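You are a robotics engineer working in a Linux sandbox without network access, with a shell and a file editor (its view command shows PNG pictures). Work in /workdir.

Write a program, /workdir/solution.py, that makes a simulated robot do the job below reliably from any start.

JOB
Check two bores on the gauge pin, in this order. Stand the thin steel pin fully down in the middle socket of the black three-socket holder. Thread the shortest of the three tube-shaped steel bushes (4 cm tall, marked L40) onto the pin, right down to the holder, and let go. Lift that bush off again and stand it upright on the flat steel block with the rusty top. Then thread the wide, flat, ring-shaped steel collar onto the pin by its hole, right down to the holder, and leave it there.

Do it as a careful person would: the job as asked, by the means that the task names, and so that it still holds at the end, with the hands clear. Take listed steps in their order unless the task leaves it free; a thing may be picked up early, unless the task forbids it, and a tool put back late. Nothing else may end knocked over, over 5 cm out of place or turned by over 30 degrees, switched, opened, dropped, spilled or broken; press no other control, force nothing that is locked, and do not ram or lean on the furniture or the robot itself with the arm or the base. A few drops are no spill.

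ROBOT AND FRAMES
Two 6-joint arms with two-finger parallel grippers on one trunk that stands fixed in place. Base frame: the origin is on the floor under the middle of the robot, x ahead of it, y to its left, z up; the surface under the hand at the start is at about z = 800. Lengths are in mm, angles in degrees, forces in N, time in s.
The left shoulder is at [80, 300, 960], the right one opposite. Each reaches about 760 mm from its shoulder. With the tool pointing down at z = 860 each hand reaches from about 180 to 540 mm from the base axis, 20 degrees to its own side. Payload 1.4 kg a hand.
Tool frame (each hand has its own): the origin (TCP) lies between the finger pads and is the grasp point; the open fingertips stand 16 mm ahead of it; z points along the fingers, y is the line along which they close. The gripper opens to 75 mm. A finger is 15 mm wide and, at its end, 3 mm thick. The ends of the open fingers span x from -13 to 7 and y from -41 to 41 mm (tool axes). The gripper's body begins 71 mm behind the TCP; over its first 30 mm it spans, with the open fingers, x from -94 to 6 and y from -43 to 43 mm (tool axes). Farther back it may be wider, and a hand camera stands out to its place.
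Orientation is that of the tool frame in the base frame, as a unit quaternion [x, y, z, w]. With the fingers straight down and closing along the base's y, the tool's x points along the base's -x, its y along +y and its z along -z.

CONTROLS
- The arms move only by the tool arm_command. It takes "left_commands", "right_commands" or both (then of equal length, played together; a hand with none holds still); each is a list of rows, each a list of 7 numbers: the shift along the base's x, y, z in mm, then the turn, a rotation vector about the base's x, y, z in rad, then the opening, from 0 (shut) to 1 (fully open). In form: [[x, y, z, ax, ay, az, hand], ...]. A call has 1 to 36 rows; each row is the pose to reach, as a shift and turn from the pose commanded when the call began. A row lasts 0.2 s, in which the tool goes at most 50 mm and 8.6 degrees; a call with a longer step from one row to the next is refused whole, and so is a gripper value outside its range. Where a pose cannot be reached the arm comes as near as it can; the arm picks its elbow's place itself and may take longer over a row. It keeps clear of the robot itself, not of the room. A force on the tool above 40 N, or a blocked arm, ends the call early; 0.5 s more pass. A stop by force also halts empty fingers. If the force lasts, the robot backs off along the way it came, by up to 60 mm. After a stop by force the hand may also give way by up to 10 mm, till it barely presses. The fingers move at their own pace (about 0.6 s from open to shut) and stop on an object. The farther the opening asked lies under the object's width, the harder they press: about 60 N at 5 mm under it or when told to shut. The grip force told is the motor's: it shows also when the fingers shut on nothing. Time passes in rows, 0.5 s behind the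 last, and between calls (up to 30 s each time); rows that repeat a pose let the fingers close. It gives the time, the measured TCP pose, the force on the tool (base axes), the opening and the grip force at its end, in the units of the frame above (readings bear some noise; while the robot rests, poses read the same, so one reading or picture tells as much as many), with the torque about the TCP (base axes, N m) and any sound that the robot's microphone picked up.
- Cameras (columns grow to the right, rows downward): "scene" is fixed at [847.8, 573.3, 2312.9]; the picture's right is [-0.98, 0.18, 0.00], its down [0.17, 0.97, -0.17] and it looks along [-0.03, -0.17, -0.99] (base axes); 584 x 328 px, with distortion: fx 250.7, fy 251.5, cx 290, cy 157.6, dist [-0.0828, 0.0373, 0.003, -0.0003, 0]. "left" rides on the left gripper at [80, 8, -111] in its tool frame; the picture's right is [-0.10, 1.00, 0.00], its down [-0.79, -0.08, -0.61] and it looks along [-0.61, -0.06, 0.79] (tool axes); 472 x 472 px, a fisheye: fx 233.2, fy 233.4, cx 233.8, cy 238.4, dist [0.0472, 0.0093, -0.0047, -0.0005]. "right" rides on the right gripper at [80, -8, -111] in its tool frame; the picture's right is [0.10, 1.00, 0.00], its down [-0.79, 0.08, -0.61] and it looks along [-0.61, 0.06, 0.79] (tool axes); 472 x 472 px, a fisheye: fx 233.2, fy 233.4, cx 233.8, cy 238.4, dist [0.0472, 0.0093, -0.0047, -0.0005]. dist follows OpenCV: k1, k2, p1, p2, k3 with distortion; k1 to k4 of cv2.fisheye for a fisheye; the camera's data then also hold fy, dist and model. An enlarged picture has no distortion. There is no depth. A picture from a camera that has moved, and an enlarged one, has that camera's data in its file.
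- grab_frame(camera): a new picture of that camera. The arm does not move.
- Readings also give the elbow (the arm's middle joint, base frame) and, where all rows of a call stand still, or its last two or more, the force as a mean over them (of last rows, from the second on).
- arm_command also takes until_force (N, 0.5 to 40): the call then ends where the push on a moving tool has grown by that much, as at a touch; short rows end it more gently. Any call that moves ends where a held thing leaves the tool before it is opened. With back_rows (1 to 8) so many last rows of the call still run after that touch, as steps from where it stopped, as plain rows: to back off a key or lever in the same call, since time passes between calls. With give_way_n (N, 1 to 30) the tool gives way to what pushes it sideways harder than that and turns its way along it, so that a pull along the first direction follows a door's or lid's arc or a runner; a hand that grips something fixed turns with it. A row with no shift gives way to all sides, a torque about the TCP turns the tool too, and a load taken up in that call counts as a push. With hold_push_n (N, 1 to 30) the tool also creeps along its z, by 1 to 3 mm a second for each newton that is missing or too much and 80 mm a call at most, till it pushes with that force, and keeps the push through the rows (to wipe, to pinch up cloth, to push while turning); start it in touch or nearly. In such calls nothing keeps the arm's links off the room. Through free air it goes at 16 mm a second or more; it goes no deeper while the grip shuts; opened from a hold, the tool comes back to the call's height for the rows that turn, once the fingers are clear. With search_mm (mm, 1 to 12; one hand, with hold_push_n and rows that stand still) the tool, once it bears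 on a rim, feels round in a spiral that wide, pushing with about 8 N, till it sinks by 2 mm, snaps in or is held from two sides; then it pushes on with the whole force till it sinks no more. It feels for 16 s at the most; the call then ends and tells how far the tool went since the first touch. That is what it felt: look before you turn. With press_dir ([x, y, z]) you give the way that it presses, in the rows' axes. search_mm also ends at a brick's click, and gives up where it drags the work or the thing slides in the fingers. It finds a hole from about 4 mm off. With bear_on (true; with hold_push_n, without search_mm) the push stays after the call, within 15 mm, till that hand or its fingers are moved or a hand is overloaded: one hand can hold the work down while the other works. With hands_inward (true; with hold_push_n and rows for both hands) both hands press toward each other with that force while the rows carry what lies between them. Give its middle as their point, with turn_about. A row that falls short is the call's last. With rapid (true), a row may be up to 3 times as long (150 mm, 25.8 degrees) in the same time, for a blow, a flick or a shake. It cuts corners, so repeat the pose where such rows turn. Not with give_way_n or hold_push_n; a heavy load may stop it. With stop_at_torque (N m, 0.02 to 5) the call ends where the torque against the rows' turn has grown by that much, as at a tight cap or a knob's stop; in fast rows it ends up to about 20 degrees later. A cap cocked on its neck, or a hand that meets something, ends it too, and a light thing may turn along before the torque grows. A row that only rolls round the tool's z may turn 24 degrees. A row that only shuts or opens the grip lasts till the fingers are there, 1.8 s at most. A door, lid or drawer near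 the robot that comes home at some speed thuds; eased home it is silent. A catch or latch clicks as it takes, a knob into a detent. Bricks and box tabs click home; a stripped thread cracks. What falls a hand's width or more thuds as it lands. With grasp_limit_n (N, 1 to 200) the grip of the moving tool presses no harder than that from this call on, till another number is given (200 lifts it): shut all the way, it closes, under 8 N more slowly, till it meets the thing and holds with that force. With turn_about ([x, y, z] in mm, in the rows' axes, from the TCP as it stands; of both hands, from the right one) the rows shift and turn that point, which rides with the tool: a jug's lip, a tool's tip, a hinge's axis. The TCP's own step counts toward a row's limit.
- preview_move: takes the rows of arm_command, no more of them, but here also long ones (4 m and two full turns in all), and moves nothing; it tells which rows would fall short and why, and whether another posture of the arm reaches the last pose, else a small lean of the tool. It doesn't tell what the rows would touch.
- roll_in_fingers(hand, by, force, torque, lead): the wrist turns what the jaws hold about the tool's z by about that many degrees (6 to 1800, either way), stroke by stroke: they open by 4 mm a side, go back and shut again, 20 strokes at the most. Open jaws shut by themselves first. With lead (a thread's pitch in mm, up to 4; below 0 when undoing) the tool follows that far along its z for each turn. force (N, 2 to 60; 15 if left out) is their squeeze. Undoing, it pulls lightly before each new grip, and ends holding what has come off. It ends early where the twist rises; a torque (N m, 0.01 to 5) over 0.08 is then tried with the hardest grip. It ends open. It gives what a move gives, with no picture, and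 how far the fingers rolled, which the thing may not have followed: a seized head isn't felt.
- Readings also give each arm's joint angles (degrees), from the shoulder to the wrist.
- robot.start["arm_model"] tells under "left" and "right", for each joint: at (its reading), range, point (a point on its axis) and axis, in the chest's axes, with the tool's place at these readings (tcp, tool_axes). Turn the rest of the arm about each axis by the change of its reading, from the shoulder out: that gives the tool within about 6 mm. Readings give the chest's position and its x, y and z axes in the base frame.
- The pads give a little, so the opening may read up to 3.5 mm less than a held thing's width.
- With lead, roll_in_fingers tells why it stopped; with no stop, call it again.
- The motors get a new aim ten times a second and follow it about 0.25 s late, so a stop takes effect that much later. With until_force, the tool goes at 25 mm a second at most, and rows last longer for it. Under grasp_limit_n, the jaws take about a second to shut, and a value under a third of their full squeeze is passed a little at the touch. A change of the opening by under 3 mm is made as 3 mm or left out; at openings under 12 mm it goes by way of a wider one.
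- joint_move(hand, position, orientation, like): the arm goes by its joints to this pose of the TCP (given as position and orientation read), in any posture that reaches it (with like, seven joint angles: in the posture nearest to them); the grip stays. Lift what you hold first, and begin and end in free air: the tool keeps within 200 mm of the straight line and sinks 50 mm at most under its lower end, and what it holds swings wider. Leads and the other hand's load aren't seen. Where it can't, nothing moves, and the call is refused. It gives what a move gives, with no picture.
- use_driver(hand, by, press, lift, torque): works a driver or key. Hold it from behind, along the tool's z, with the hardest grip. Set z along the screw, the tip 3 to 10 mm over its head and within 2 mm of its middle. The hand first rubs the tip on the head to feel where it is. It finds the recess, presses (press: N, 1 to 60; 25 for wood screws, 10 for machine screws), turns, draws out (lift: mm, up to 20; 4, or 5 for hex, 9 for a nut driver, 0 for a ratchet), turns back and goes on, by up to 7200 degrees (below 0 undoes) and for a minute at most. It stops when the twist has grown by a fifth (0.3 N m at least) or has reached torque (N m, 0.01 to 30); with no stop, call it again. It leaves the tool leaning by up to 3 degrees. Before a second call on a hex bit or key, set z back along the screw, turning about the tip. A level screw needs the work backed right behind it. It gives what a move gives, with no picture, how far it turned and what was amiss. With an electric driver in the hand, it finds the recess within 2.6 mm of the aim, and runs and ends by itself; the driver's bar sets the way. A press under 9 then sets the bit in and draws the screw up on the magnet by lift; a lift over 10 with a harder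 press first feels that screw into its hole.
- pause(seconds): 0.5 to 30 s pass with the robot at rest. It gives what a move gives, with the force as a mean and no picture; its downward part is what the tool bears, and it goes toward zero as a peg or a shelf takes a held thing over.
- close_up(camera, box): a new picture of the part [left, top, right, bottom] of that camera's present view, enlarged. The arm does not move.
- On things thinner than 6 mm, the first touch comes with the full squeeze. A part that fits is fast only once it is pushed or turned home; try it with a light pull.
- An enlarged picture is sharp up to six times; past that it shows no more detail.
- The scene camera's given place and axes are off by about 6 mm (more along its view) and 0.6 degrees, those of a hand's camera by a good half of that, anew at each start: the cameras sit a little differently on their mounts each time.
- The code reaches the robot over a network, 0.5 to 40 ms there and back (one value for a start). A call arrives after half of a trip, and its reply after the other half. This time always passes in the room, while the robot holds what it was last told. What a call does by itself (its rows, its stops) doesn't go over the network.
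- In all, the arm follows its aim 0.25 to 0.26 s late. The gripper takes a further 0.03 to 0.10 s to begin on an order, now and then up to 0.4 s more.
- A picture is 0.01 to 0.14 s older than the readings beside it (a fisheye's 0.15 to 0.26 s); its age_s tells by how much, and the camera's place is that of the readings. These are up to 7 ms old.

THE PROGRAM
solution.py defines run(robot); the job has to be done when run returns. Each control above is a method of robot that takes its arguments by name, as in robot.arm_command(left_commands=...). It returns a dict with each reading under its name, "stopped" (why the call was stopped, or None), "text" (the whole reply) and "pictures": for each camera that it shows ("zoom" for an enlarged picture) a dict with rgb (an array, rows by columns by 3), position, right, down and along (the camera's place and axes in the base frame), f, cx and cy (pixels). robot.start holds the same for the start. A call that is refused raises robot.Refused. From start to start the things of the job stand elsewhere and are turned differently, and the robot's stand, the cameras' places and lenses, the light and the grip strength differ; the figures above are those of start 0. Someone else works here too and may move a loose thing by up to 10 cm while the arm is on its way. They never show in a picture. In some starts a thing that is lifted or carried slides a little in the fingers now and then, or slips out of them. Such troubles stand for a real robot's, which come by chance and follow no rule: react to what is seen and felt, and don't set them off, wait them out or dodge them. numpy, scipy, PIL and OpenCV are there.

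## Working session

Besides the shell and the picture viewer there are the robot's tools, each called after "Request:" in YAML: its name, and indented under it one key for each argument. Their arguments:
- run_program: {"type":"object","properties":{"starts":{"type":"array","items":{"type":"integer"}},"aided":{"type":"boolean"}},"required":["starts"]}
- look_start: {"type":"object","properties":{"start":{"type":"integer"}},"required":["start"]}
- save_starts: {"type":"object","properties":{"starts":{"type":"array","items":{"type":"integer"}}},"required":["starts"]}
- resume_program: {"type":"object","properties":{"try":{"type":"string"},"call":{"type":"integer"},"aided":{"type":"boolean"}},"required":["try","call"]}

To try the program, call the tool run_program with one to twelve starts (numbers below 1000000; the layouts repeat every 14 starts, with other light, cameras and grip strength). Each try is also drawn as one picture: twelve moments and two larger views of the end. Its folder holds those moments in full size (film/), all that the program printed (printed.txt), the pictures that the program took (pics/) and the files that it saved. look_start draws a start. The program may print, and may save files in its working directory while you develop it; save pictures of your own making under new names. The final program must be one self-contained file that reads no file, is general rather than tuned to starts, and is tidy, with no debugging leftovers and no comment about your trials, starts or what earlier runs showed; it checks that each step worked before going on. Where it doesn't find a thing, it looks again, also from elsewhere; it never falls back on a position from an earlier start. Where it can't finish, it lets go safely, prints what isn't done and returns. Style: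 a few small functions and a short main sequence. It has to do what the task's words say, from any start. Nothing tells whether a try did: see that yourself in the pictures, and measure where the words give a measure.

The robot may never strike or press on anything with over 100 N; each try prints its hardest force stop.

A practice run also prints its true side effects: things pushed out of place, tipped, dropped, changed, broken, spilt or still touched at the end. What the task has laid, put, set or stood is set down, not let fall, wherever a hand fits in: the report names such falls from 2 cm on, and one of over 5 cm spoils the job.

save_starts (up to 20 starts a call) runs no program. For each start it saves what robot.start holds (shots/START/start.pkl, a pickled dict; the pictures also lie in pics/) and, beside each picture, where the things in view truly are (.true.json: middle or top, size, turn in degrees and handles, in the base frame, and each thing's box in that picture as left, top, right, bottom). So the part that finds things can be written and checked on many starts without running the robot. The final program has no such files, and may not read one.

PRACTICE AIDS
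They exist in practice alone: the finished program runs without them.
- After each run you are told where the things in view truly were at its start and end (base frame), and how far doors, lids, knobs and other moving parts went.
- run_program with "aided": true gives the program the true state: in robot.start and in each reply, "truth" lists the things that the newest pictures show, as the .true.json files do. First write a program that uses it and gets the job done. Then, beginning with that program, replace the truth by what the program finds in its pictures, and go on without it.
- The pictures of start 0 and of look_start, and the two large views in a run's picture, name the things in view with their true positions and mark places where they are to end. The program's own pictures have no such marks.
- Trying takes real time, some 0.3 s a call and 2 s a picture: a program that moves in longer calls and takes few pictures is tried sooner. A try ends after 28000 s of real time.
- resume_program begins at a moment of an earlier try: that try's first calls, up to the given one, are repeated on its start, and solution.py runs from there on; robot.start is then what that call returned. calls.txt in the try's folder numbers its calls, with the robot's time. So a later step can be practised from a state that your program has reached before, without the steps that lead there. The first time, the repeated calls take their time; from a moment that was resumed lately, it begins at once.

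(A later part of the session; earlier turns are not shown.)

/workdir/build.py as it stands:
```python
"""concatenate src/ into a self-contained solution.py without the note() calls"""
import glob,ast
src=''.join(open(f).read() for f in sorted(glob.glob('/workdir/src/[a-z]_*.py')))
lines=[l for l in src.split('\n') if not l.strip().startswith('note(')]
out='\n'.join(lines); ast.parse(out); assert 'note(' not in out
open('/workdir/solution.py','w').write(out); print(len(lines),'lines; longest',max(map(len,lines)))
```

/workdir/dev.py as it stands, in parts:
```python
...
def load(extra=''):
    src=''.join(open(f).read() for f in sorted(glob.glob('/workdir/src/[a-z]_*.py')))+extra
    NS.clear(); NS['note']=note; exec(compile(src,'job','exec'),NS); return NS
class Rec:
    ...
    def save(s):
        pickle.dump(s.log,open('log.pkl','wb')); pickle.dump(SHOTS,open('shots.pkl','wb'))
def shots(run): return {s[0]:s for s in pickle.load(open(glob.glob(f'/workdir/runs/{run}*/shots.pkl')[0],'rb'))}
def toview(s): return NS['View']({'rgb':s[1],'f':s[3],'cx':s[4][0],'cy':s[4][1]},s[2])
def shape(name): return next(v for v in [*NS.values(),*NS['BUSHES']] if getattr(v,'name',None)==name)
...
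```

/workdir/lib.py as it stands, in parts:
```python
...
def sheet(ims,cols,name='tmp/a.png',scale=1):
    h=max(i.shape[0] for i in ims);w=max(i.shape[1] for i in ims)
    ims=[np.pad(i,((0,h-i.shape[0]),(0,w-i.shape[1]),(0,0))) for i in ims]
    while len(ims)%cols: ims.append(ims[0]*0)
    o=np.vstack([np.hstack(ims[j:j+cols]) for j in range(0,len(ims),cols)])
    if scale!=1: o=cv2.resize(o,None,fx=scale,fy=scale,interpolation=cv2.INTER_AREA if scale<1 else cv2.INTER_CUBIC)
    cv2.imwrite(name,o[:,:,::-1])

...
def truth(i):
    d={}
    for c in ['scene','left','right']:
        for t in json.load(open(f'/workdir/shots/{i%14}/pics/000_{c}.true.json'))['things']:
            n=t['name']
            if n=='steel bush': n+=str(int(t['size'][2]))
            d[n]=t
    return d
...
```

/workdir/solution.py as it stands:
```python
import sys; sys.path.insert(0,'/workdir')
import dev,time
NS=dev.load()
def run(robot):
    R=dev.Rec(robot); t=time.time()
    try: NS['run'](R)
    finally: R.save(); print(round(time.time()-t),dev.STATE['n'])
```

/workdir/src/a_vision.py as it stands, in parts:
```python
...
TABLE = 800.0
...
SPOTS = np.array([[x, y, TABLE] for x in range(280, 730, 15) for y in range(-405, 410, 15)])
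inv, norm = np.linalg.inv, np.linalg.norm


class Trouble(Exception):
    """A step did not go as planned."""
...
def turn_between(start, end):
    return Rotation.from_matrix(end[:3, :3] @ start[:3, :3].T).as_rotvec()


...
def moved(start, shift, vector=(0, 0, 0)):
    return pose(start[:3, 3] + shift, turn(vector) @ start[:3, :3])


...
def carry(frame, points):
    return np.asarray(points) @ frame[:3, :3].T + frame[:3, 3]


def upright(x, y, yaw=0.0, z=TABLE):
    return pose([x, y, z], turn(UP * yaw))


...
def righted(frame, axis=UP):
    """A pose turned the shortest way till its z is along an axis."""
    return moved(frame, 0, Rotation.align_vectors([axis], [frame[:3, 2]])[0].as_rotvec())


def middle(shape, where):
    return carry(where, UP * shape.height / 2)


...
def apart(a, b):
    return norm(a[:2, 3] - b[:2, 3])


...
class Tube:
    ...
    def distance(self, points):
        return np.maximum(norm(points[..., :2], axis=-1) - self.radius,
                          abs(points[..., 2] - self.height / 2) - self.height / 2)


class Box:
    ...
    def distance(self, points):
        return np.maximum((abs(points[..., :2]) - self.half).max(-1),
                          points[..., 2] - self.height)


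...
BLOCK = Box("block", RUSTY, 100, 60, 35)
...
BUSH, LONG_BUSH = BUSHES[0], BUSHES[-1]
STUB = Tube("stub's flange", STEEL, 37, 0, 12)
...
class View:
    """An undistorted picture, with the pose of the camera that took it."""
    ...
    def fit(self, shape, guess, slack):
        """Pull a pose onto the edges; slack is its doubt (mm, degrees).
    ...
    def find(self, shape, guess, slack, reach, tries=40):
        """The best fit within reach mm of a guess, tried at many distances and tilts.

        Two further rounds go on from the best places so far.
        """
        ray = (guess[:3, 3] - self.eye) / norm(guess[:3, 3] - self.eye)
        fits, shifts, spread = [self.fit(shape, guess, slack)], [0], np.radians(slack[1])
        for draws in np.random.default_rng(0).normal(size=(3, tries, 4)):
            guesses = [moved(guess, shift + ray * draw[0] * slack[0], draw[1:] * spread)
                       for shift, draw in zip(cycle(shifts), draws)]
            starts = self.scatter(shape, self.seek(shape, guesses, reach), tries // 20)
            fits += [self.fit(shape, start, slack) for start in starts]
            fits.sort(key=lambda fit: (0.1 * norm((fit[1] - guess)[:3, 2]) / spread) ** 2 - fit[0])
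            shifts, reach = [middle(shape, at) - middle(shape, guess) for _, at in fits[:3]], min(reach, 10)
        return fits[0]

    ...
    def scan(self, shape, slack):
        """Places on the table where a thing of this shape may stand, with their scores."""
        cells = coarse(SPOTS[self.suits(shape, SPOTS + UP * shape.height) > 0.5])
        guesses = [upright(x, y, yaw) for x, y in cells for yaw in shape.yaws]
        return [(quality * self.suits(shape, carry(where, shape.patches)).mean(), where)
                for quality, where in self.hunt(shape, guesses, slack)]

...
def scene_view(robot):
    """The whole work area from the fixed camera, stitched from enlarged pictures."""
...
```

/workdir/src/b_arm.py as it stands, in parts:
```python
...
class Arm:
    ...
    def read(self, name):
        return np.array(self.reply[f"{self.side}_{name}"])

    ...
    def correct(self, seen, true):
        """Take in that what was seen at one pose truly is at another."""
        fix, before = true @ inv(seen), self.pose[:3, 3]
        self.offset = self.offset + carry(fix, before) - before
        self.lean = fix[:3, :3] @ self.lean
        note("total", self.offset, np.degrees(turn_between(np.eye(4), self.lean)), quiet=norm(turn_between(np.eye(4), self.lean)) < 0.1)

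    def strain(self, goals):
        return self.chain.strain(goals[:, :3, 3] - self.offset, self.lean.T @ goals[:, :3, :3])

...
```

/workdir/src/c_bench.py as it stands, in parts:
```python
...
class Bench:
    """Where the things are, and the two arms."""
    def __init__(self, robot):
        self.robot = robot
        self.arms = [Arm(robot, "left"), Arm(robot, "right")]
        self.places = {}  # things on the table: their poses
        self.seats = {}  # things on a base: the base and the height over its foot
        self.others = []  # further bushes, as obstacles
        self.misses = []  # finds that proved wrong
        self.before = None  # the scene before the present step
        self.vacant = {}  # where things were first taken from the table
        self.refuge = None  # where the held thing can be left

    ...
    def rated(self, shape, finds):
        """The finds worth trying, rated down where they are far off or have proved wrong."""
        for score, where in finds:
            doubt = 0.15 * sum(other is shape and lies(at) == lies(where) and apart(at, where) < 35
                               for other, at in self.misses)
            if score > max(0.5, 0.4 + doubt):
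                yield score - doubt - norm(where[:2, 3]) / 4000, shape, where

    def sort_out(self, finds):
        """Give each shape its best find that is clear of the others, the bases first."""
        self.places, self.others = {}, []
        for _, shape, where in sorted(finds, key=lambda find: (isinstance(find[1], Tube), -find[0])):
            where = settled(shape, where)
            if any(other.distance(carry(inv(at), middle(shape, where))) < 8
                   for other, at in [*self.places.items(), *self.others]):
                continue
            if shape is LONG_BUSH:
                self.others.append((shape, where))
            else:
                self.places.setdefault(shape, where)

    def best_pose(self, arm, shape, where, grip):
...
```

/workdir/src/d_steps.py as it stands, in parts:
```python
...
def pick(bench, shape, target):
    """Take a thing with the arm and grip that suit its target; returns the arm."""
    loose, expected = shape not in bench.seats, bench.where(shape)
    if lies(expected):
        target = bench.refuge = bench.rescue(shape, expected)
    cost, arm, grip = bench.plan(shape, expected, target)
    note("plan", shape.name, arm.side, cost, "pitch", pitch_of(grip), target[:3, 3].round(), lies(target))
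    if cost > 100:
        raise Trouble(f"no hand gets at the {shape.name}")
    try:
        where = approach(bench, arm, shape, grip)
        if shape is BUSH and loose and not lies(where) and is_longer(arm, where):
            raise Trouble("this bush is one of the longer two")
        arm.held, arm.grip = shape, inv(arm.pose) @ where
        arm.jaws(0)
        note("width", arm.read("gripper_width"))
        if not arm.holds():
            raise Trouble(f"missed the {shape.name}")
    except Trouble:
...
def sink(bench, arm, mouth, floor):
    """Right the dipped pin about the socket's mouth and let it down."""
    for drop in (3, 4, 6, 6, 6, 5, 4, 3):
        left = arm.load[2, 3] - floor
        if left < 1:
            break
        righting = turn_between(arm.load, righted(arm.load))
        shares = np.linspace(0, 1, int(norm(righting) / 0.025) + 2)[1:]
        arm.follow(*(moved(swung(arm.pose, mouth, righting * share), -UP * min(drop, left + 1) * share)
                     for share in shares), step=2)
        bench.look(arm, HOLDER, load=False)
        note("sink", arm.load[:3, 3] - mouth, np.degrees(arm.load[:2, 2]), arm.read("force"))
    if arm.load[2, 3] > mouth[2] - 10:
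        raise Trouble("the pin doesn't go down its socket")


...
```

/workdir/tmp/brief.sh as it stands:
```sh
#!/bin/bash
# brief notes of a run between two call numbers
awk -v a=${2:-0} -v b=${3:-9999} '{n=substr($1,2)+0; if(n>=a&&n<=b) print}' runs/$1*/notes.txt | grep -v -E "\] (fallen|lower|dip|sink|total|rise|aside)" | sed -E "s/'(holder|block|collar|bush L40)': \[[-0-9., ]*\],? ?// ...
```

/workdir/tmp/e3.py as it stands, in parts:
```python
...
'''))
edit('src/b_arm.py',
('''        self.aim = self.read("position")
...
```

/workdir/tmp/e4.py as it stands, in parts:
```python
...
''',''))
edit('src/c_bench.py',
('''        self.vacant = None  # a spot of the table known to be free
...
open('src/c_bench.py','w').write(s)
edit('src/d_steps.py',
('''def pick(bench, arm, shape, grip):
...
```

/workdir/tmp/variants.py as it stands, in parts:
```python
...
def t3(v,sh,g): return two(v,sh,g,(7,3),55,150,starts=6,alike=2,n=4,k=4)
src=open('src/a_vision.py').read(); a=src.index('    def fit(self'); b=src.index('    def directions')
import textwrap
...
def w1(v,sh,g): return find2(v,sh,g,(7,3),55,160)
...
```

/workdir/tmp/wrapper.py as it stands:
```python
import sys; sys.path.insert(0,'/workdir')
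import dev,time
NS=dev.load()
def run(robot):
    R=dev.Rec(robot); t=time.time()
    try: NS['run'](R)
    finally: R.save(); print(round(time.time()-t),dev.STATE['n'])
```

```bash
cd /workdir && cat >> tmp/variants.py <<'E'
R=[0.08,0]
def crossings3(self, pixels, normals, reach):
    steps = np.arange(-reach - 4, reach + 4.1, 0.5)
    across = pixels[:, None] + steps[:, None] * normals[:, None]
    along = normals[:, None, ::-1] * [-1, 1]
    colour = np.mean([cv2.remap(self.smooth, np.float32(across + k * along), None,
                                cv2.INTER_LINEAR, borderMode=cv2.BORDER_REPLICATE)
                      for k in range(-3, 4)], axis=0)
    if not hasattr(self,'cast'): self.cast=np.median((self.smooth[...,0]+1)/(self.smooth[...,1]+1))
    fine = norm(colour[:, 10:-6] - colour[:, 6:-10], axis=2) / 2
    wide = norm(colour[:, 16:] - colour[:, :-16], axis=2) / 8
    rusty = colour[...,0] > (1+R[0])*self.cast*colour[...,1]+3
    bare = ~(rusty[:,17:-1]&rusty[:,1:-17]) if not R[1] else ~rusty[:,9:-9]
    a, b, c = fine[:, :-2], fine[:, 1:-1], fine[:, 2:]
    offsets = steps[9:-9] + np.clip((a - c) / np.minimum(a - 2 * b + c, -1e-6), -1, 1) / 4
    inside = ((pixels > 3) & (pixels < np.subtract(self.rgb.shape[1::-1], 4))).all(1)
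    sharp = np.maximum(b - wide[:, 1:-1], 0) * (b >= a) * (b > c) * inside[:, None]*bare
    return offsets, sharp ** 2 / (sharp ** 2 + self.noise ** 2)
def y1(v,sh,g):
    View.crossings=crossings3; return w1(v,sh,g)
def y2(v,sh,g):
    View.crossings=crossings3; R[:]=0.05,1; return w1(v,sh,g)
E
cat > tmp/t53.py <<'E'
import sys; sys.path.insert(0,'/workdir')
import dev,pickle,numpy as np,cv2
globals().update(dev.load()); exec(open('tmp/variants.py').read())
S=dev.shots('030_start66'); s=S[158]; v=dev.toview(s); guess=s[6][0]; wrong=s[5][0][1]
q,true=v.fit(BLOCK,moved(guess,[2.4,-3.7,-.7],np.radians([-.4,.8,-.4])),(7,3))
c0=View.crossings
for c,r in ((c0,0),(crossings3,(0.08,0)),(crossings3,(0.04,0)),(crossings3,(0.08,1)),(crossings3,(0.05,1))):
    View.crossings=c
    if r: R[:]=r
    print(r,[round(v.fit(BLOCK,w,(1,1))[0],2) for w in (true,wrong)],[round(dev.toview(S[n]).fit(BLOCK,S[n][5][0][1],(1,1))[0],2) for n in (160,164,166,176,196,198,200,202,204)])
E
python tmp/t53.py; python tmp/t43.py y1 block & python tmp/t43.py y2 block; wait
```

```text
0 [np.float64(0.71), np.float64(0.61)] [np.float64(0.59), np.float64(0.49), np.float64(0.61), np.float64(0.54), np.float64(0.78), np.float64(0.67), np.float64(0.64), np.float64(0.64), np.float64(0.64)]
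(0.08, 0) [np.float64(0.71), np.float64(0.59)] [np.float64(0.58), np.float64(0.49), np.float64(0.6), np.float64(0.52), np.float64(0.78), np.float64(0.67), np.float64(0.64), np.float64(0.64), np.float64(0.64)]
(0.04, 0) [np.float64(0.71), np.float64(0.59)] [np.float64(0.58), np.float64(0.48), np.float64(0.59), np.float64(0.52), np.float64(0.78), np.float64(0.67), np.float64(0.64), np.float64(0.64), np.float64(0.64)]
(0.08, 1) [np.float64(0.71), np.float64(0.59)] [np.float64(0.58), np.float64(0.48), np.float64(0.59), np.float64(0.53), np.float64(0.78), np.float64(0.67), np.float64(0.64), np.float64(0.64), np.float64(0.64)]
(0.05, 1) [np.float64(0.71), np.float64(0.47)] [np.float64(0.57), np.float64(0.48), np.float64(0.59), np.float64(0.52), np.float64(0.78), np.float64(0.67), np.float64(0.64), np.float64(0.64), np.float64(0.64)]
y2 {'block': (6, 131)} 1.39s each 
  2048/203 bloc 0.62(0.81) 11 1 | 2552/221 bloc 0.66(0.79) 5 6 | 3066/158 bloc 0.63(0.71) 2 5 | 3066/158 bloc 0.59(0.71) 4 6 | 3066/158 bloc 0.50(0.71) 11 1 | 3066/158 bloc 0.57(0.71) 5 5
y1 {'block': (8, 131)} 1.40s each 
  2552/221 bloc 0.68(0.79) 6 6 | 2552/221 bloc 0.64(0.79) 11 1 | 2043/156 bloc 0.62(0.80) 8 3 | 2149/158 bloc 0.55(0.84) 63 5 | 3066/158 bloc 0.64(0.71) 6 6 | 3066/158 bloc 0.60(0.71) 8 1 | 3066/158 bloc 0.64(0.71) 6 6 | 3066/158 bloc 0.64(0.71) 6 6
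```

```bash
cd /workdir && for d in runs/02[0-5]_* runs/030_*; do grep -h "\] total" $d/notes.txt 2>/dev/null | python3 -c "
import sys,re,numpy as np
v=[list(map(float,re.findall(r'-?[0-9]+\.?[0-9]*(?:e-?[0-9]+)?',l.split('total')[1]))) for l in sys.stdin]
if v:
    v=np.array(v); print('$(basename $d)',len(v),'tilt %.1f yaw %.1f off %.0f dz %.0f'%(np.hypot(v[:,3],v[:,4]).max(),abs(v[:,5]).max(),np.hypot(v[:,0],v[:,1]).max(),abs(v[:,2]).max()))"; done; grep "total" runs/030_start66/notes.txt | cut -c1-90 | head -14
```

```text
030_start66 16 tilt 38.1 yaw 3.6 off 49 dz 46
030_start67 2 tilt 5.8 yaw 1.8 off 31 dz 4
030_start68 6 tilt 6.4 yaw 2.8 off 15 dz 10
030_start70 5 tilt 7.0 yaw 2.9 off 9 dz 10
[158 181s] total [ -6.81 -31.86  11.38] [ 4.55  5.91 -3.46]
[160 181s] total [ -7.33 -32.47  11.  ] [ 5.    5.52 -3.4 ]
[162 186s] total [ -6.18 -34.42   9.71] [ 6.18  5.5  -3.48]
[164 189s] total [ -0.26 -30.9   10.52] [ 6.11  7.89 -3.52]
[166 191s] total [ -5.2  -36.16   4.31] [ 9.45  9.85 -3.48]
[168 194s] total [ -3.55 -38.17   6.89] [11.78 11.6  -3.27]
[170 195s] total [ -1.54 -38.19  10.59] [13.71 13.49 -3.46]
[172 198s] total [ -9.66 -43.98  14.25] [15.5  16.63 -3.61]
[174 200s] total [ -8.02 -42.87  17.46] [18.   19.25 -3.57]
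[176 203s] total [ -9.33 -41.11  23.34] [20.05 19.98 -2.98]
[178 206s] total [ -7.8  -43.03  22.99] [21.81 21.48 -2.82]
[180 208s] total [ -6.07 -44.76  26.2 ] [22.71 22.8  -3.14]
[182 211s] total [ -9.55 -43.78  36.34] [24.58 22.74 -2.53]
[184 214s] total [ -6.35 -45.61  36.02] [26.01 24.63 -2.73]
```

```bash
cd /workdir && python - <<'E'
from ed import edit as e0
def edit(f,a,b): e0(f,(a,b))
edit('src/b_arm.py','''quiet=norm(turn_between(np.eye(4), self.lean)) < 0.1)
''','''quiet=norm(turn_between(np.eye(4), self.lean)) < 0.1)
        if self.lean[2, 2] < np.cos(np.radians(12)):
            raise Trouble(f"the {self.side} camera's pictures don't agree with the arm's readings")
''')
edit('src/a_vision.py','''inv, norm = np.linalg.inv, np.linalg.norm
''','''inv, norm, normal = np.linalg.inv, np.linalg.norm, np.random.default_rng(0).normal
''')
edit('src/a_vision.py','np.random.default_rng(0).normal(size=(3, tries, 4))','normal(size=(3, tries, 4))')
edit('src/c_bench.py','''            if any(other.distance(carry(inv(at), middle(shape, where))) < 8
                   for other, at in [*self.places.items(), *self.others]):
                continue
            if shape is LONG_BUSH:
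                self.others.append((shape, where))
            else:
                self.places.setdefault(shape, where)
''','''            foot = np.r_[middle(shape, where)[:2], TABLE + 5]
            if shape in self.places or any(other.distance(carry(inv(at), foot)) < 8
                                           for other, at in [*self.places.items(), *self.others]):
                continue
            if shape is not LONG_BUSH:
                self.places[shape] = where
            if shape in (LONG_BUSH, STUB):
                self.others.append((LONG_BUSH, where))
''')
edit('src/c_bench.py','''# further bushes, as obstacles''','''# further bushes and the stub's neck, as obstacles''')
edit('src/d_steps.py','''    if cost > 100:
        raise Trouble(f"no hand gets at the {shape.name}")
    try:
''','''    try:
        if cost > 100:
            raise Trouble(f"no hand gets at the {shape.name}")
''')
edit('src/d_steps.py','''    for drop in (3, 4, 6, 6, 6, 5, 4, 3):
        left = arm.load[2, 3] - floor
        if left < 1:
            break
        righting = turn_between(arm.load, righted(arm.load))
''','''    for drop in (2, 3, 4, 5, 6, 6, 5, 4, 3):
        left = arm.load[2, 3] - floor
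        if left < 1 or arm.load[2, 3] > mouth[2] + 1:
            break
        righting = turn_between(arm.load, righted(arm.load))
        righting /= max(1, norm(righting) / np.radians(4))
''')
E
cat > tmp/wrapper_pin.py <<'E'
import sys; sys.path.insert(0,'/workdir')
import dev,time
NS=dev.load()
def run(robot):
    NS['STEPS'][1:]=[]
    R=dev.Rec(robot); t=time.time()
    try: NS['run'](R)
    finally: R.save(); print(round(time.time()-t),dev.STATE['n'])
E
cp tmp/wrapper_pin.py solution.py; python -c "import dev; dev.load()"; ls shots | head -30 | tr '\n' ' '; ls shots/0 shots/0/pics; cat tmp/t34.py | head -30
```

```text
0 1 10 11 12 13 2 3 4 5 6 7 8 9 shots/0:
pics
start.pkl

shots/0/pics:
000_left.json
000_left.png
000_left.true.json
000_right.json
000_right.png
000_right.true.json
000_scene.json
000_scene.png
000_scene.true.json
import sys; sys.path.insert(0,'/workdir'); sys.path.insert(0,'/workdir/tmp')
from t25 import *
import dev; dev.NS['note']=lambda *a,**k:None
rng=np.random.default_rng(0)
for i in range(int(sys.argv[1]),14,2):
  for (_,s,base,h) in STEPS[:2]:
    b=bench(i); out=[]
    b.vacant={x:b.places[x] for x in {PIN,s}}
    p=b.places[s][:2,3]
    if s is BUSH: b.forget(PIN); b.seats[PIN]=(HOLDER,6)
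    for yaw in range(0,180,36):
        w=b.places[s]=lying(s,*p,np.radians(yaw))
        tg=b.rescue(s,w); c,arm,grip=b.plan(s,w,tg)
        out.append('%s%3.0f %4.0f %s'%(arm.side[0],pitch_of(grip),c,'L%3.0f'%min(b.plan(s,tg,b.roomy(s,v))[0] for v in b.vacant.values()) if lies(tg) else '    '))
    print('%2d %-4s'%(i,s.name[:4]),p.round(),' |'.join(out),flush=True)
```

Request:
run_program:
  starts: [67,73,70,72]

```text
start 67: the program ran to its end; ended at 103 s after 84 calls; force stops 0; side effects: none; picture: runs/031_start67/film.png
truly, at the start (base frame, mm): gauge pin middle [448.0, 149.0, 830.0], turned -108.0 degrees; middle pin socket top [430.0, -34.0, 806.0], turned -90.0 degrees; steel bush middle [489.0, -189.0, 820.0], turned -4.0 degrees; front middle pallet nest top [1473.0, 865.0, 820.0], turned -90.0 degrees; flat steel block middle [543.0, -38.0, 817.0], turned 44.0 degrees; steel collar middle [376.0, -192.0, 811.0], turned -73.0 degrees; steel bush middle [615.0, -339.0, 830.0], turned -84.0 degrees; steel bush middle [650.0, -259.0, 825.0], turned -92.0 degrees; pin holder middle [430.0, -34.0, 815.0], turned -90.0 degrees; flanged stub middle [615.0, 136.0, 822.0], turned -90.0 degrees; field meter on key middle [599.0, -507.0, 841.0], slid to -0.0 (shut 0.0, open 2.0); field meter middle [650.0, -469.0, 821.0], turned -90.0 degrees; wire brush middle [740.0, -354.0, 820.0], turned -88.0 degrees; grease tin middle [740.0, -159.0, 817.0], turned -90.0 degrees; demagnetiser switch middle [789.0, -344.0, 836.0], turned to -22.0 degrees (shut -22.0, open 22.0); tare key middle [703.0, -46.0, 850.0], slid to -0.0 (shut 0.0, open 2.0)
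truly, at the end (base frame, mm): gauge pin middle [422.0, -25.0, 836.0], turned -129.0 degrees; middle pin socket top [422.0, -25.0, 806.0], turned -89.0 degrees; steel bush middle [489.0, -189.0, 820.0], turned -4.0 degrees; front middle pallet nest top [1473.0, 865.0, 820.0], turned -90.0 degrees; flat steel block middle [543.0, -38.0, 817.0], turned 44.0 degrees; steel collar middle [376.0, -192.0, 811.0], turned -73.0 degrees; steel bush middle [615.0, -339.0, 830.0], turned -84.0 degrees; gauge on button middle [531.0, -688.0, 1093.0], slid to -0.0 (shut 0.0, open 4.0); gauge probe middle [565.0, -670.0, 1055.0], slid to 0.0 (shut 0.0, open 105.0)
truly, parts that move: field meter on key slides from 0 (shut) to 2 (open) mm: -0 at the start, -0 to -0 on the way, -0 at the end; demagnetiser switch turns from -22 (shut) to 22 (open) degrees: -22 at the start, -22 to -22 on the way, -22 at the end; tare key slides from 0 (shut) to 2 (open) mm: -0 at the start, -0 to -0 on the way, -0 at the end; gauge probe slides from 0 (shut) to 105 (open) mm: 0 at the start, 0 to 0 on the way, 0 at the end; gauge on button slides from 0 (shut) to 4 (open) mm: -0 at the start, -0 to -0 on the way, -0 at the end
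Done.
260 84

start 73: the program ran to its end; ended at 102 s after 86 calls; force stops 0; side effects: none; picture: runs/031_start73/film.png
truly, at the start (base frame, mm): gauge pin middle [572.0, 290.0, 830.0], turned -88.0 degrees; middle pin socket top [480.0, 133.0, 806.0], turned -90.0 degrees; steel bush middle [645.0, -31.0, 820.0], turned -84.0 degrees; front middle pallet nest top [1523.0, 865.0, 820.0], turned -90.0 degrees; flat steel block middle [559.0, 157.0, 817.0], turned 73.0 degrees; steel collar middle [488.0, -17.0, 811.0], turned -76.0 degrees; field meter on key middle [649.0, -340.0, 841.0], slid to -0.0 (shut 0.0, open 2.0); steel bush middle [665.0, -172.0, 830.0], turned -84.0 degrees; field meter middle [700.0, -302.0, 821.0], turned -90.0 degrees; steel bush middle [700.0, -92.0, 825.0], turned -92.0 degrees; wire brush middle [790.0, -187.0, 820.0], turned -88.0 degrees; pin holder middle [480.0, 133.0, 815.0], turned -90.0 degrees; demagnetiser switch middle [839.0, -344.0, 836.0], turned to -22.0 degrees (shut -22.0, open 22.0)
truly, at the end (base frame, mm): gauge pin middle [473.0, 139.0, 836.0], turned -108.0 degrees; middle pin socket top [473.0, 139.0, 806.0], turned -89.0 degrees; steel bush middle [645.0, -31.0, 820.0], turned -84.0 degrees; front middle pallet nest top [1523.0, 865.0, 820.0], turned -90.0 degrees; flat steel block middle [559.0, 157.0, 817.0], turned 73.0 degrees; steel collar middle [488.0, -17.0, 811.0], turned -76.0 degrees; pin holder middle [473.0, 139.0, 815.0], turned -89.0 degrees; field meter on key middle [649.0, -340.0, 841.0], slid to -0.0 (shut 0.0, open 2.0)
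truly, parts that move: field meter on key slides from 0 (shut) to 2 (open) mm: -0 at the start, -0 to -0 on the way, -0 at the end; demagnetiser switch turns from -22 (shut) to 22 (open) degrees: -22 at the start, -22 to -22 on the way, -22 at the end; tare key slides from 0 (shut) to 2 (open) mm: -0 at the start, -0 to -0 on the way, -0 at the end
Done.
255 86

start 70: the program ran to its end; ended at 102 s after 85 calls; force stops 0; side effects: none; picture: runs/031_start70/film.png
truly, at the start (base frame, mm): gauge pin middle [478.0, 142.0, 830.0], turned 94.0 degrees; middle pin socket top [430.0, 118.0, 806.0], turned -90.0 degrees; steel bush middle [485.0, 2.0, 820.0], turned -141.0 degrees; front middle pallet nest top [1473.0, 865.0, 820.0], turned -90.0 degrees; flat steel block middle [573.0, 157.0, 817.0], turned 96.0 degrees; steel collar middle [339.0, -143.0, 811.0], turned 75.0 degrees; pin holder middle [430.0, 118.0, 815.0], turned -90.0 degrees; field meter on key middle [599.0, -355.0, 841.0], slid to -0.0 (shut 0.0, open 2.0); flanged stub middle [615.0, 288.0, 822.0], turned -90.0 degrees; steel bush middle [615.0, -187.0, 830.0], turned -84.0 degrees; field meter middle [650.0, -317.0, 821.0], turned -90.0 degrees; steel bush middle [650.0, -107.0, 825.0], turned -92.0 degrees; wire brush middle [740.0, -202.0, 820.0], turned -88.0 degrees; tare key middle [703.0, 106.0, 850.0], slid to -0.0 (shut 0.0, open 2.0); demagnetiser switch middle [789.0, -344.0, 836.0], turned to -22.0 degrees (shut -22.0, open 22.0); height gauge middle [590.0, -670.0, 1047.0], turned -90.0 degrees
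truly, at the end (base frame, mm): gauge pin middle [420.0, 124.0, 836.0], turned 69.0 degrees; middle pin socket top [419.0, 124.0, 806.0], turned -89.0 degrees; steel bush middle [485.0, 2.0, 820.0], turned -141.0 degrees; front middle pallet nest top [1473.0, 865.0, 820.0], turned -90.0 degrees; flat steel block middle [573.0, 157.0, 817.0], turned 96.0 degrees; steel collar middle [339.0, -143.0, 811.0], turned 75.0 degrees; pin holder middle [419.0, 124.0, 815.0], turned -89.0 degrees; field meter on key middle [599.0, -355.0, 841.0], slid to -0.0 (shut 0.0, open 2.0); flanged stub middle [615.0, 288.0, 822.0], turned -90.0 degrees; gauge on button middle [531.0, -688.0, 1093.0], slid to -0.0 (shut 0.0, open 4.0); gauge probe middle [565.0, -670.0, 1055.0], slid to 0.0 (shut 0.0, open 105.0)
truly, parts that move: field meter on key slides from 0 (shut) to 2 (open) mm: -0 at the start, -0 to -0 on the way, -0 at the end; tare key slides from 0 (shut) to 2 (open) mm: -0 at the start, -0 to -0 on the way, -0 at the end; demagnetiser switch turns from -22 (shut) to 22 (open) degrees: -22 at the start, -22 to -22 on the way, -22 at the end; gauge probe slides from 0 (shut) to 105 (open) mm: 0 at the start, 0 to 0 on the way, 0 at the end; gauge on button slides from 0 (shut) to 4 (open) mm: -0 at the start, -0 to -0 on the way, -0 at the end
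Done.
255 85

start 72: the program ran to its end; ended at 101 s after 84 calls; force stops 0; side effects: none; picture: runs/031_start72/film.png
truly, at the start (base frame, mm): gauge pin middle [447.0, 123.0, 830.0], turned -3.0 degrees; middle pin socket top [380.0, 11.0, 806.0], turned -90.0 degrees; steel bush middle [545.0, -68.0, 820.0], turned -77.0 degrees; front middle pallet nest top [1423.0, 815.0, 820.0], turned -90.0 degrees; flat steel block middle [485.0, 27.0, 817.0], turned -74.0 degrees; steel collar middle [395.0, -267.0, 811.0], turned -177.0 degrees; steel bush middle [565.0, -294.0, 830.0], turned -84.0 degrees; flanged stub middle [565.0, 181.0, 822.0], turned -90.0 degrees; field meter on key middle [549.0, -462.0, 841.0], slid to -0.0 (shut 0.0, open 2.0); steel bush middle [600.0, -214.0, 825.0], turned -92.0 degrees; field meter middle [600.0, -424.0, 821.0], turned -90.0 degrees; wire brush middle [690.0, -309.0, 820.0], turned -88.0 degrees; pin holder middle [380.0, 11.0, 815.0], turned -90.0 degrees; grease tin middle [690.0, -114.0, 817.0], turned -90.0 degrees; demagnetiser switch middle [739.0, -394.0, 836.0], turned to -22.0 degrees (shut -22.0, open 22.0); tare key middle [653.0, -1.0, 850.0], slid to -0.0 (shut 0.0, open 2.0)
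truly, at the end (base frame, mm): gauge pin middle [366.0, 17.0, 836.0], turned -47.0 degrees; middle pin socket top [366.0, 17.0, 806.0], turned -92.0 degrees; steel bush middle [545.0, -68.0, 820.0], turned -77.0 degrees; front middle pallet nest top [1423.0, 815.0, 820.0], turned -90.0 degrees; flat steel block middle [485.0, 27.0, 817.0], turned -74.0 degrees; steel collar middle [395.0, -267.0, 811.0], turned -177.0 degrees; field meter on key middle [549.0, -462.0, 841.0], slid to -0.0 (shut 0.0, open 2.0); steel bush middle [565.0, -294.0, 830.0], turned -84.0 degrees; field meter middle [600.0, -424.0, 821.0], turned -90.0 degrees; gauge zero button middle [481.0, -702.0, 1093.0], slid to -0.0 (shut 0.0, open 4.0); steel bush middle [600.0, -214.0, 825.0], turned -92.0 degrees; flanged stub middle [565.0, 181.0, 822.0], turned -90.0 degrees; pin holder middle [366.0, 17.0, 815.0], turned -92.0 degrees; gauge probe middle [515.0, -720.0, 1055.0], slid to 0.0 (shut 0.0, open 105.0); gauge on button middle [481.0, -738.0, 1093.0], slid to -0.0 (shut 0.0, open 4.0)
truly, parts that move: field meter on key slides from 0 (shut) to 2 (open) mm: -0 at the start, -0 to -0 on the way, -0 at the end; demagnetiser switch turns from -22 (shut) to 22 (open) degrees: -22 at the start, -22 to -22 on the way, -22 at the end; tare key slides from 0 (shut) to 2 (open) mm: -0 at the start, -0 to -0 on the way, -0 at the end; gauge zero button slides from 0 (shut) to 4 (open) mm: -0 at the start, -0 to -0 on the way, -0 at the end; gauge probe slides from 0 (shut) to 105 (open) mm: 0 at the start, 0 to 0 on the way, 0 at the end; gauge on button slides from 0 (shut) to 4 (open) mm: -0 at the start, -0 to -0 on the way, -0 at the end
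Done.
260 84
```

```bash
cd /workdir && for d in runs/031_*; do echo $d; grep -E "\] (dip|sink)" $d/notes.txt | tail -8 | cut -c1-90; done; cat tmp/t25.py; cat shots/3/pics/000_scene.true.json | head -c 600
```

```text
runs/031_start67
[57 74s] dip [ 2.26  0.35 -0.12] [ 4.  -4.4  1.2]
[59 76s] dip [ 0.59  0.06 -2.59] [ 4.7 -5.9  0.9]
[61 77s] sink [ 0.26 -0.59 -3.96] [-5.53  5.12] [-4.7  3.8 -0.6]
[63 79s] sink [ 0.23 -0.43 -7.25] [-2.21  2.14] [-6.9  4.7 -2.9]
[65 80s] sink [  0.15  -0.15 -10.21] [0.05 0.06] [-6.5  4.5 -2.2]
[67 82s] sink [  0.27  -0.23 -12.  ] [-0.    0.01] [ 1.  -0.6 -0.3]
[69 84s] sink [  0.13  -0.11 -19.45] [ 0.02 -0.05] [-0.8  0.1  0. ]
[71 85s] sink [  0.31  -0.25 -23.51] [ 0.01 -0.04] [-0.1  1.   0.8]
runs/031_start70
[58 74s] dip [ 3.65  0.37 -0.22] [ 3.9 -2.4  1.8]
[60 76s] dip [ 1.03  0.24 -3.72] [ 3.9 -2.9 -0.7]
[62 77s] sink [ 0.68 -0.64 -5.85] [-6.14  3.05] [-3.2  1.8 -1.2]
[64 79s] sink [ 0.37 -0.43 -7.56] [-2.73  1.27] [-4.4  1.  -1.2]
[66 81s] sink [  0.07  -0.23 -10.74] [-0.1  -0.11] [-3.2  2.5 -1.9]
[68 82s] sink [  0.    -0.19 -12.99] [ 0.11 -0.24] [ 0.  -0.5  0.1]
[70 84s] sink [  0.03  -0.14 -19.54] [ 0.13 -0.22] [-0.6 -0.5 -0.4]
[72 86s] sink [  0.68  -0.38 -24.48] [ 0.08 -0.13] [ 0.9 -1.5  3.2]
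runs/031_start72
[57 73s] dip [ 6.34 -0.99  0.27] [ 3.4 -1.9  1.7]
[59 75s] dip [ 6.16 -0.5   0.2 ] [ 4.6 -1.7  1.3]
[61 77s] dip [ 3.63  0.17 -0.37] [ 6.  -3.8  1.7]
[63 78s] dip [ 1.28  0.17 -3.76] [ 4.7 -2.1  0.9]
[65 80s] sink [ 0.79 -0.81 -5.56] [-6.66  4.33] [-3.3  3.2  0.2]
[67 81s] sink [  0.76  -0.72 -10.43] [-3.78  2.02] [-5.1  3.8 -1.1]
[69 83s] sink [  0.12  -0.22 -18.85] [ 0.65 -0.51] [-5.3  3.1 -1. ]
[71 85s] sink [  0.16  -0.14 -24.39] [ 0.6  -0.44] [ 1.5 -0.8  0.3]
runs/031_start73
[59 74s] dip [ 4.15  0.16 -0.31] [ 3.  -2.2  1.9]
[61 75s] dip [ 1.09  0.11 -2.3 ] [ 4.3 -3.7  0.4]
[63 77s] sink [ 0.97 -0.6  -4.21] [-6.74  3.27] [-4.   0.5 -0.5]
[65 78s] sink [ 0.89 -0.55 -8.16] [-2.94  1.57] [-4.8  2.  -0.4]
[67 80s] sink [  0.63  -0.14 -13.02] [ 0.05 -0.32] [-5.5  2.8 -1.2]
[69 82s] sink [  0.75  -0.2  -15.15] [ 0.04 -0.31] [-0.1  0.5  0.8]
[71 83s] sink [  0.75  -0.31 -20.81] [-0.01 -0.22] [-0.3 -0.6  1.1]
[73 85s] sink [  0.79  -0.37 -24.58] [ 0.06 -0.24] [ 0.7 -0.7  2.5]
import sys,pickle; sys.path.insert(0,'/workdir')
import dev,lib,time
globals().update(dev.load())
class R: start=pickle.load(open('shots/0/start.pkl','rb'))
names={HOLDER:'pin holder',BLOCK:'flat steel block',PIN:'gauge pin',COLLAR:'steel collar',BUSH:'steel bush40',STUB:'flanged stub'}
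def bench(i):
    T=lib.truth(i); b=Bench(R)
    b.places={s:upright(*T[n]['centre'][:2],np.radians(T[n]['yaw'])) for s,n in names.items() if n in T}
    b.others=[(BUSHES[-1],upright(*T[n]['centre'][:2])) for n in ('steel bush50','steel bush60')]
    return b
if __name__=='__main__':
  for i in range(14):
    b=bench(i); out=[]; t=time.time()
    for _,s,base,h in STEPS:
        tg=moved(b.where(base),UP*h); _,arm,grip=b.plan(s,b.where(s),tg)
        c1,g1=b.best_pose(arm,s,b.where(s),grip); c2,g2=b.best_pose(arm,s,tg,leaned(s,grip,tg))
        out.append('%s p%2.0f %4.1f %4.1f y%4.0f%4.0f'%(arm.side[0],np.degrees(np.arccos(-grip[2,2])),c1,c2,np.degrees(yaw_of(g1)+np.pi*2)%360-180,np.degrees(yaw_of(g2)+np.pi*2)%360-180))
        b.forget(s); b.seats[s]=(base,h)
    print('%2d'%i,' | '.join(out),round(time.time()-t))
{"time_s": 0.0, "things": [{"name": "gauge pin", "centre": [572.0, 290.0, 830.0], "size": [17.0, 17.0, 60.0], "yaw": -88.0, "tilt": 0, "foot_top_z": [800.0, 860.0]}, {"name": "middle pin socket", "top": [480.0, 133.0, 806.0], "size": [17.0, 17.0], "yaw": -90.0}, {"name": "steel bush", "centre": [645.0, -31.0, 820.0], "size": [40.0, 40.0, 40.0], "yaw": -84.0, "tilt": 0, "foot_top_z": [800.0, 840.0], "box": [327, 76, 336, 86]}, {"name": "front middle pallet nest", "top": [1523.0, 865.0, 820.0], "size": [81.0, 81.0], "yaw": -90.0}, {"name": "flat steel block", "centre": [559.0, 157.0, 817.0], "si
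```

Request:
save_starts:
  starts: [1000,1001,1002,1003,1004,1005,1006,1007,1008,1009,1010,1011,1012,1013,1014,1015,1016,1017,1018,1019]

```text
shots/1000: start.pkl, pics/000_scene.true.json, pics/000_right.true.json, pics/000_left.true.json
shots/1001: start.pkl, pics/000_scene.true.json, pics/000_right.true.json, pics/000_left.true.json
shots/1002: start.pkl, pics/000_scene.true.json, pics/000_right.true.json, pics/000_left.true.json
shots/1003: start.pkl, pics/000_scene.true.json, pics/000_right.true.json, pics/000_left.true.json
shots/1004: start.pkl, pics/000_scene.true.json, pics/000_right.true.json, pics/000_left.true.json
shots/1005: start.pkl, pics/000_scene.true.json, pics/000_right.true.json, pics/000_left.true.json
shots/1006: start.pkl, pics/000_scene.true.json, pics/000_right.true.json, pics/000_left.true.json
shots/1007: start.pkl, pics/000_scene.true.json, pics/000_right.true.json, pics/000_left.true.json
shots/1008: start.pkl, pics/000_scene.true.json, pics/000_right.true.json, pics/000_left.true.json
shots/1009: start.pkl, pics/000_scene.true.json, pics/000_right.true.json, pics/000_left.true.json
shots/1010: start.pkl, pics/000_scene.true.json, pics/000_right.true.json, pics/000_left.true.json
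shots/1011: start.pkl, pics/000_scene.true.json, pics/000_right.true.json, pics/000_left.true.json
shots/1012: start.pkl, pics/000_scene.true.json, pics/000_right.true.json, pics/000_left.true.json
shots/1013: start.pkl, pics/000_scene.true.json, pics/000_right.true.json, pics/000_left.true.json
shots/1014: start.pkl, pics/000_scene.true.json, pics/000_right.true.json, pics/000_left.true.json
shots/1015: start.pkl, pics/000_scene.true.json, pics/000_right.true.json, pics/000_left.true.json
shots/1016: start.pkl, pics/000_scene.true.json, pics/000_right.true.json, pics/000_left.true.json
shots/1017: start.pkl, pics/000_scene.true.json, pics/000_right.true.json, pics/000_left.true.json
shots/1018: start.pkl, pics/000_scene.true.json, pics/000_right.true.json, pics/000_left.true.json
shots/1019: start.pkl, pics/000_scene.true.json, pics/000_right.true.json, pics/000_left.true.json
```

```bash
cd /workdir && cat > tmp/t54.py <<'E'
"""replay the first survey of recorded runs; scores of true and false finds"""
import sys,glob,re,pickle,os; sys.path.insert(0,'/workdir')
import dev,lib,time
globals().update(dev.load()); dev.NS['note']=lambda *a,**k:None
cv2.setNumThreads(1)
names={HOLDER:'pin holder',BLOCK:'flat steel block',PIN:'gauge pin',COLLAR:'steel collar',BUSH:'steel bush40',STUB:'flanged stub'}
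runs={}
for d in sorted(glob.glob('runs/0[23]*_start*')):
    if os.path.exists(d+'/log.pkl') and d[5:8] not in('026','027','028'): runs.setdefault(int(d.split('start')[1]),d)
class Fake:
    def __init__(s,log): s.start=log[0][2]; s.q=[r for n,k,r in log if k.get('camera')=='scene']
    def close_up(s,**k): return s.q.pop(0)
for n,d in sorted(runs.items())[int(sys.argv[1])::2]:
    try:
        R=Fake(pickle.load(open(d+'/log.pkl','rb'))); v=scene_view(R); b=Bench(R)
    except Exception as e: print(n,'skip',repr(e)[:40]); continue
    T=lib.truth(n%14); finds=[]; out=[]
    bushes=v.scan(BUSH,(10,2)); finds+=[(0,LONG_BUSH,w) for s,w in bushes if s>.5]
    for sh in names: finds+=b.rated(sh,bushes if sh is BUSH else v.scan(sh,(10,2)))
    b.sort_out(finds)
    for sh,nm in names.items():
        if nm not in T: continue
        t=upright(*T[nm]['centre'][:2]); F=[(s,apart(w,t)<35,w) for s,x,w in finds if x is sh]
        good=max([s for s,ok,_ in F if ok],default=0); bad=max([(s,w) for s,ok,w in F if not ok],default=(0,0),key=lambda x:x[0])
        what=min(T,key=lambda k:norm(np.array(T[k].get('centre',[0,0]))[:2]-bad[1][:2,3])) [-4:] if bad[0] else ''
        ok=sh in b.places and apart(b.places[sh],t)<35
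        out.append('%s%s %.2f/%.2f %-4s'%(' ' if ok else '!',sh.name[:3],good,bad[0],what))
    print('%2d'%n,*out,flush=True)
E
python tmp/t54.py 0 > tmp/o0.txt & python tmp/t54.py 1 > tmp/o1.txt; wait; sort -n tmp/o0.txt tmp/o1.txt
```

```text
 0  hol 0.71/0.00       blo 0.62/0.00       pin 0.58/0.00       col 0.58/0.00       bus 0.65/0.56 sh50  stu 0.44/0.00     
 1  hol 0.74/0.40  key  blo 0.62/0.00       pin 0.51/0.00       col 0.59/0.00       bus 0.64/0.49 sh50  stu 0.47/0.00     
21  hol 0.70/0.34  key  blo 0.51/0.00       pin 0.53/0.00       col 0.52/0.00       bus 0.55/0.48 sh60  stu 0.48/0.00     
24  hol 0.70/0.00       blo 0.43/0.00       pin 0.39/0.35 eter  col 0.58/0.38 lock  bus 0.56/0.51 sh50  stu 0.47/0.00     
42  hol 0.52/0.33  key  blo 0.71/0.00       pin 0.59/0.00       col 0.67/0.00       bus 0.50/0.40 sh50  stu 0.59/0.00     
43  hol 0.74/0.39  key  blo 0.60/0.00       pin 0.42/0.00       col 0.61/0.00       bus 0.71/0.56 sh50  stu 0.54/0.00     
46  hol 0.73/0.42  key  blo 0.51/0.00       pin 0.62/0.42 stub  col 0.64/0.00       bus 0.62/0.51 sh50  stu 0.44/0.00     
47  hol 0.71/0.47  key  blo 0.71/0.00       pin 0.61/0.33 stub  col 0.65/0.00       bus 0.61/0.49 sh50  stu 0.57/0.00     
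48  hol 0.71/0.38  key  blo 0.73/0.00       pin 0.50/0.00       col 0.63/0.00       bus 0.57/0.49 sh50  stu 0.48/0.00     
49  hol 0.74/0.49 stub  blo 0.74/0.00      !pin 0.00/0.00       col 0.63/0.00       bus 0.57/0.48 sh50  stu 0.61/0.00     
51  hol 0.71/0.00       blo 0.58/0.00       pin 0.69/0.00       col 0.62/0.00       bus 0.65/0.53 sh50  stu 0.56/0.00     
52  hol 0.72/0.47  key  blo 0.67/0.00       pin 0.53/0.34 stub  col 0.60/0.00       bus 0.61/0.51 sh50 !stu 0.00/0.00     
53  hol 0.75/0.40  key  blo 0.74/0.00       pin 0.62/0.00       col 0.67/0.00       bus 0.68/0.53 sh50  stu 0.64/0.00     
54  hol 0.72/0.50  key  blo 0.64/0.00       pin 0.52/0.34 stub  col 0.66/0.00       bus 0.65/0.48 sh50  stu 0.48/0.00     
55  hol 0.75/0.00       blo 0.68/0.00       pin 0.66/0.00       col 0.60/0.00       bus 0.67/0.54 sh50  stu 0.58/0.00     
57  hol 0.57/0.00       blo 0.52/0.00       pin 0.48/0.00       col 0.63/0.00      !bus 0.47/0.48 sh50  stu 0.57/0.00     
58  hol 0.74/0.34  key  blo 0.62/0.00       pin 0.59/0.00       col 0.47/0.00       bus 0.66/0.54 sh50  stu 0.57/0.00     
62  hol 0.73/0.00       blo 0.69/0.00       pin 0.63/0.00       col 0.67/0.00       bus 0.68/0.60 sh50  stu 0.52/0.00     
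65  hol 0.70/0.00       blo 0.56/0.00       pin 0.64/0.00       col 0.59/0.00       bus 0.66/0.57 sh50  stu 0.52/0.00     
66  hol 0.71/0.40  key  blo 0.57/0.00       pin 0.58/0.00       col 0.63/0.00       bus 0.65/0.53 sh50  stu 0.47/0.00     
67  hol 0.63/0.36 stub  blo 0.75/0.00       pin 0.60/0.00       col 0.64/0.00       bus 0.52/0.38 sh50  stu 0.56/0.00     
68  hol 0.75/0.42  key  blo 0.54/0.00       pin 0.49/0.00       col 0.64/0.00       bus 0.67/0.54 sh50  stu 0.58/0.00     
69  hol 0.68/0.36 stub  blo 0.63/0.00       pin 0.43/0.00       col 0.60/0.00       bus 0.66/0.52 sh50  stu 0.46/0.00     
70  hol 0.74/0.00       blo 0.72/0.00       pin 0.63/0.00       col 0.70/0.00       bus 0.70/0.59 sh50  stu 0.58/0.00     
71  hol 0.60/0.45 stub  blo 0.76/0.00       pin 0.57/0.00       col 0.61/0.00       bus 0.63/0.49 sh50  stu 0.60/0.00     
72  hol 0.73/0.00       blo 0.72/0.00      !pin 0.00/0.65  pin !col 0.00/0.57 llar  bus 0.57/0.50 sh60  stu 0.48/0.00     
73  hol 0.55/0.00       blo 0.49/0.00       pin 0.50/0.00       col 0.65/0.00       bus 0.37/0.39  pin
```

```bash
cd /workdir && tmp/brief.sh 030_start70 | grep -B7 -A5 "TROUBLE" | grep -v "\] look" | cut -c1-120; tmp/brief.sh 030_start68 | grep -B3 -A4 "TROUBLE" | cut -c1-120; python - <<'E'
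import sys; sys.path.insert(0,'/workdir')
import re,cv2
from lib import sheet
ims=[]
for r in ('030_start67','030_start70'):
    t=open(f'runs/{r}/notes.txt').read()
    n=int(re.search(r'\[(\d+) \S+ lost collar',t)[1]); sp=[int(x) for x in re.findall(r'\[(\d+) \S+ spot collar',t) if int(x)<n][-1]
    ims+=[cv2.imread(f'runs/{r}/v{k:03d}.jpg')[:,:,::-1] for k in (sp,n)]
sheet(ims,4,'tmp/a.png',0.75)
E
```

```text
[199 213s] survey {}
[199 213s] plan collar left 4.14 pitch 30.00 [427. 118. 830.] False
[202 228s] spot collar 0.65 d[ -7.6 -10.2 4.5] r[-2.3 1.4 1.2]
[210 237s] grasp error [ 0.09 -0.68 -1.77]
[211 239s] width 57.6
[212 242s] TROUBLE the left arm was stopped: stopped in row 7 (left hand): the held thing left the tool
[227 255s] survey {}
[227 255s] plan collar left 4.06 pitch 25.00 [428. 118. 830.] False
[230 270s] spot collar 0.64 d[-4.4 -9.7 8.7] r[-3.7 -1.9 0.9]
[235 276s] wider collar 0.11 0.15 d[-5. -2.9 6.6] r[0.5 0.9 2. ]
[235 276s] lost collar 0.11 d[-10. -3.8 3.8] r[-0. 0.4 -1.9]
[235 276s] TROUBLE lost sight of the collar
[249 290s] survey {}
[249 290s] plan collar left 4.63 pitch 35.00 [428. 118. 830.] False
[252 307s] spot collar 0.64 d[-5.3 -7.7 12.4] r[-3.3 -1.5 4.6]
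[77 83s] survey {}
[77 83s] plan bush L40 right 2.74 pitch 30.00 [419. 74. 830.] False
[80 96s] spot bush L40 0.15 d[-31.4 -10.9 -45.1] r[-0.5 0.4 3.6]
[80 96s] TROUBLE the bush L40 is not where it seemed to be
[91 108s] survey {}
[91 108s] plan bush L40 right 2.82 pitch 30.00 [419. 74. 830.] False
[94 122s] spot bush L40 0.63 d[10.1 7.7 4.9] r[-2.1 -3.9 1.1]
[98 127s] look [0.79] d[-0.8 1. 1.9] r[ 0. 0.3 -3. ]
```

View /workdir/tmp/a.png

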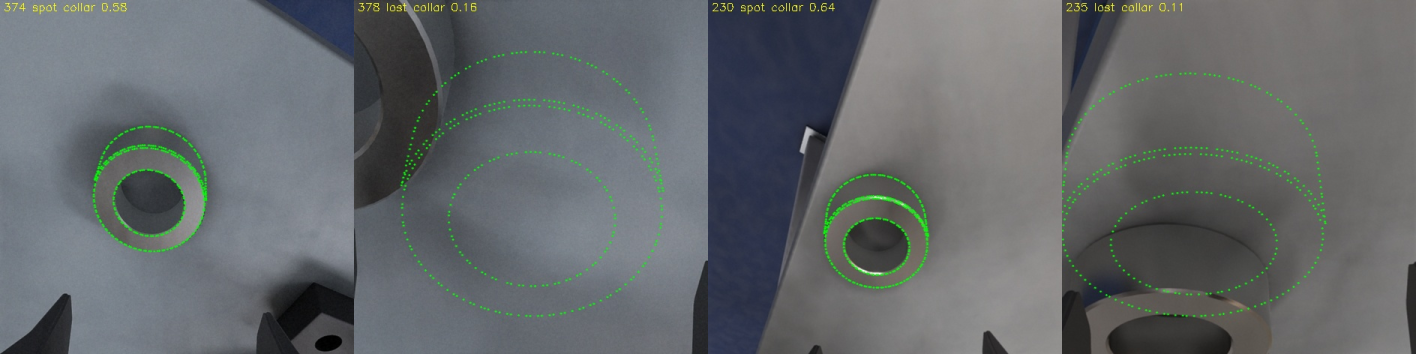

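```bash
cd /workdir && python build.py && cp solution.py tmp/solution_v2.py && cp tmp/wrapper.py solution.py
```

```text
1078 lines; longest 110
```

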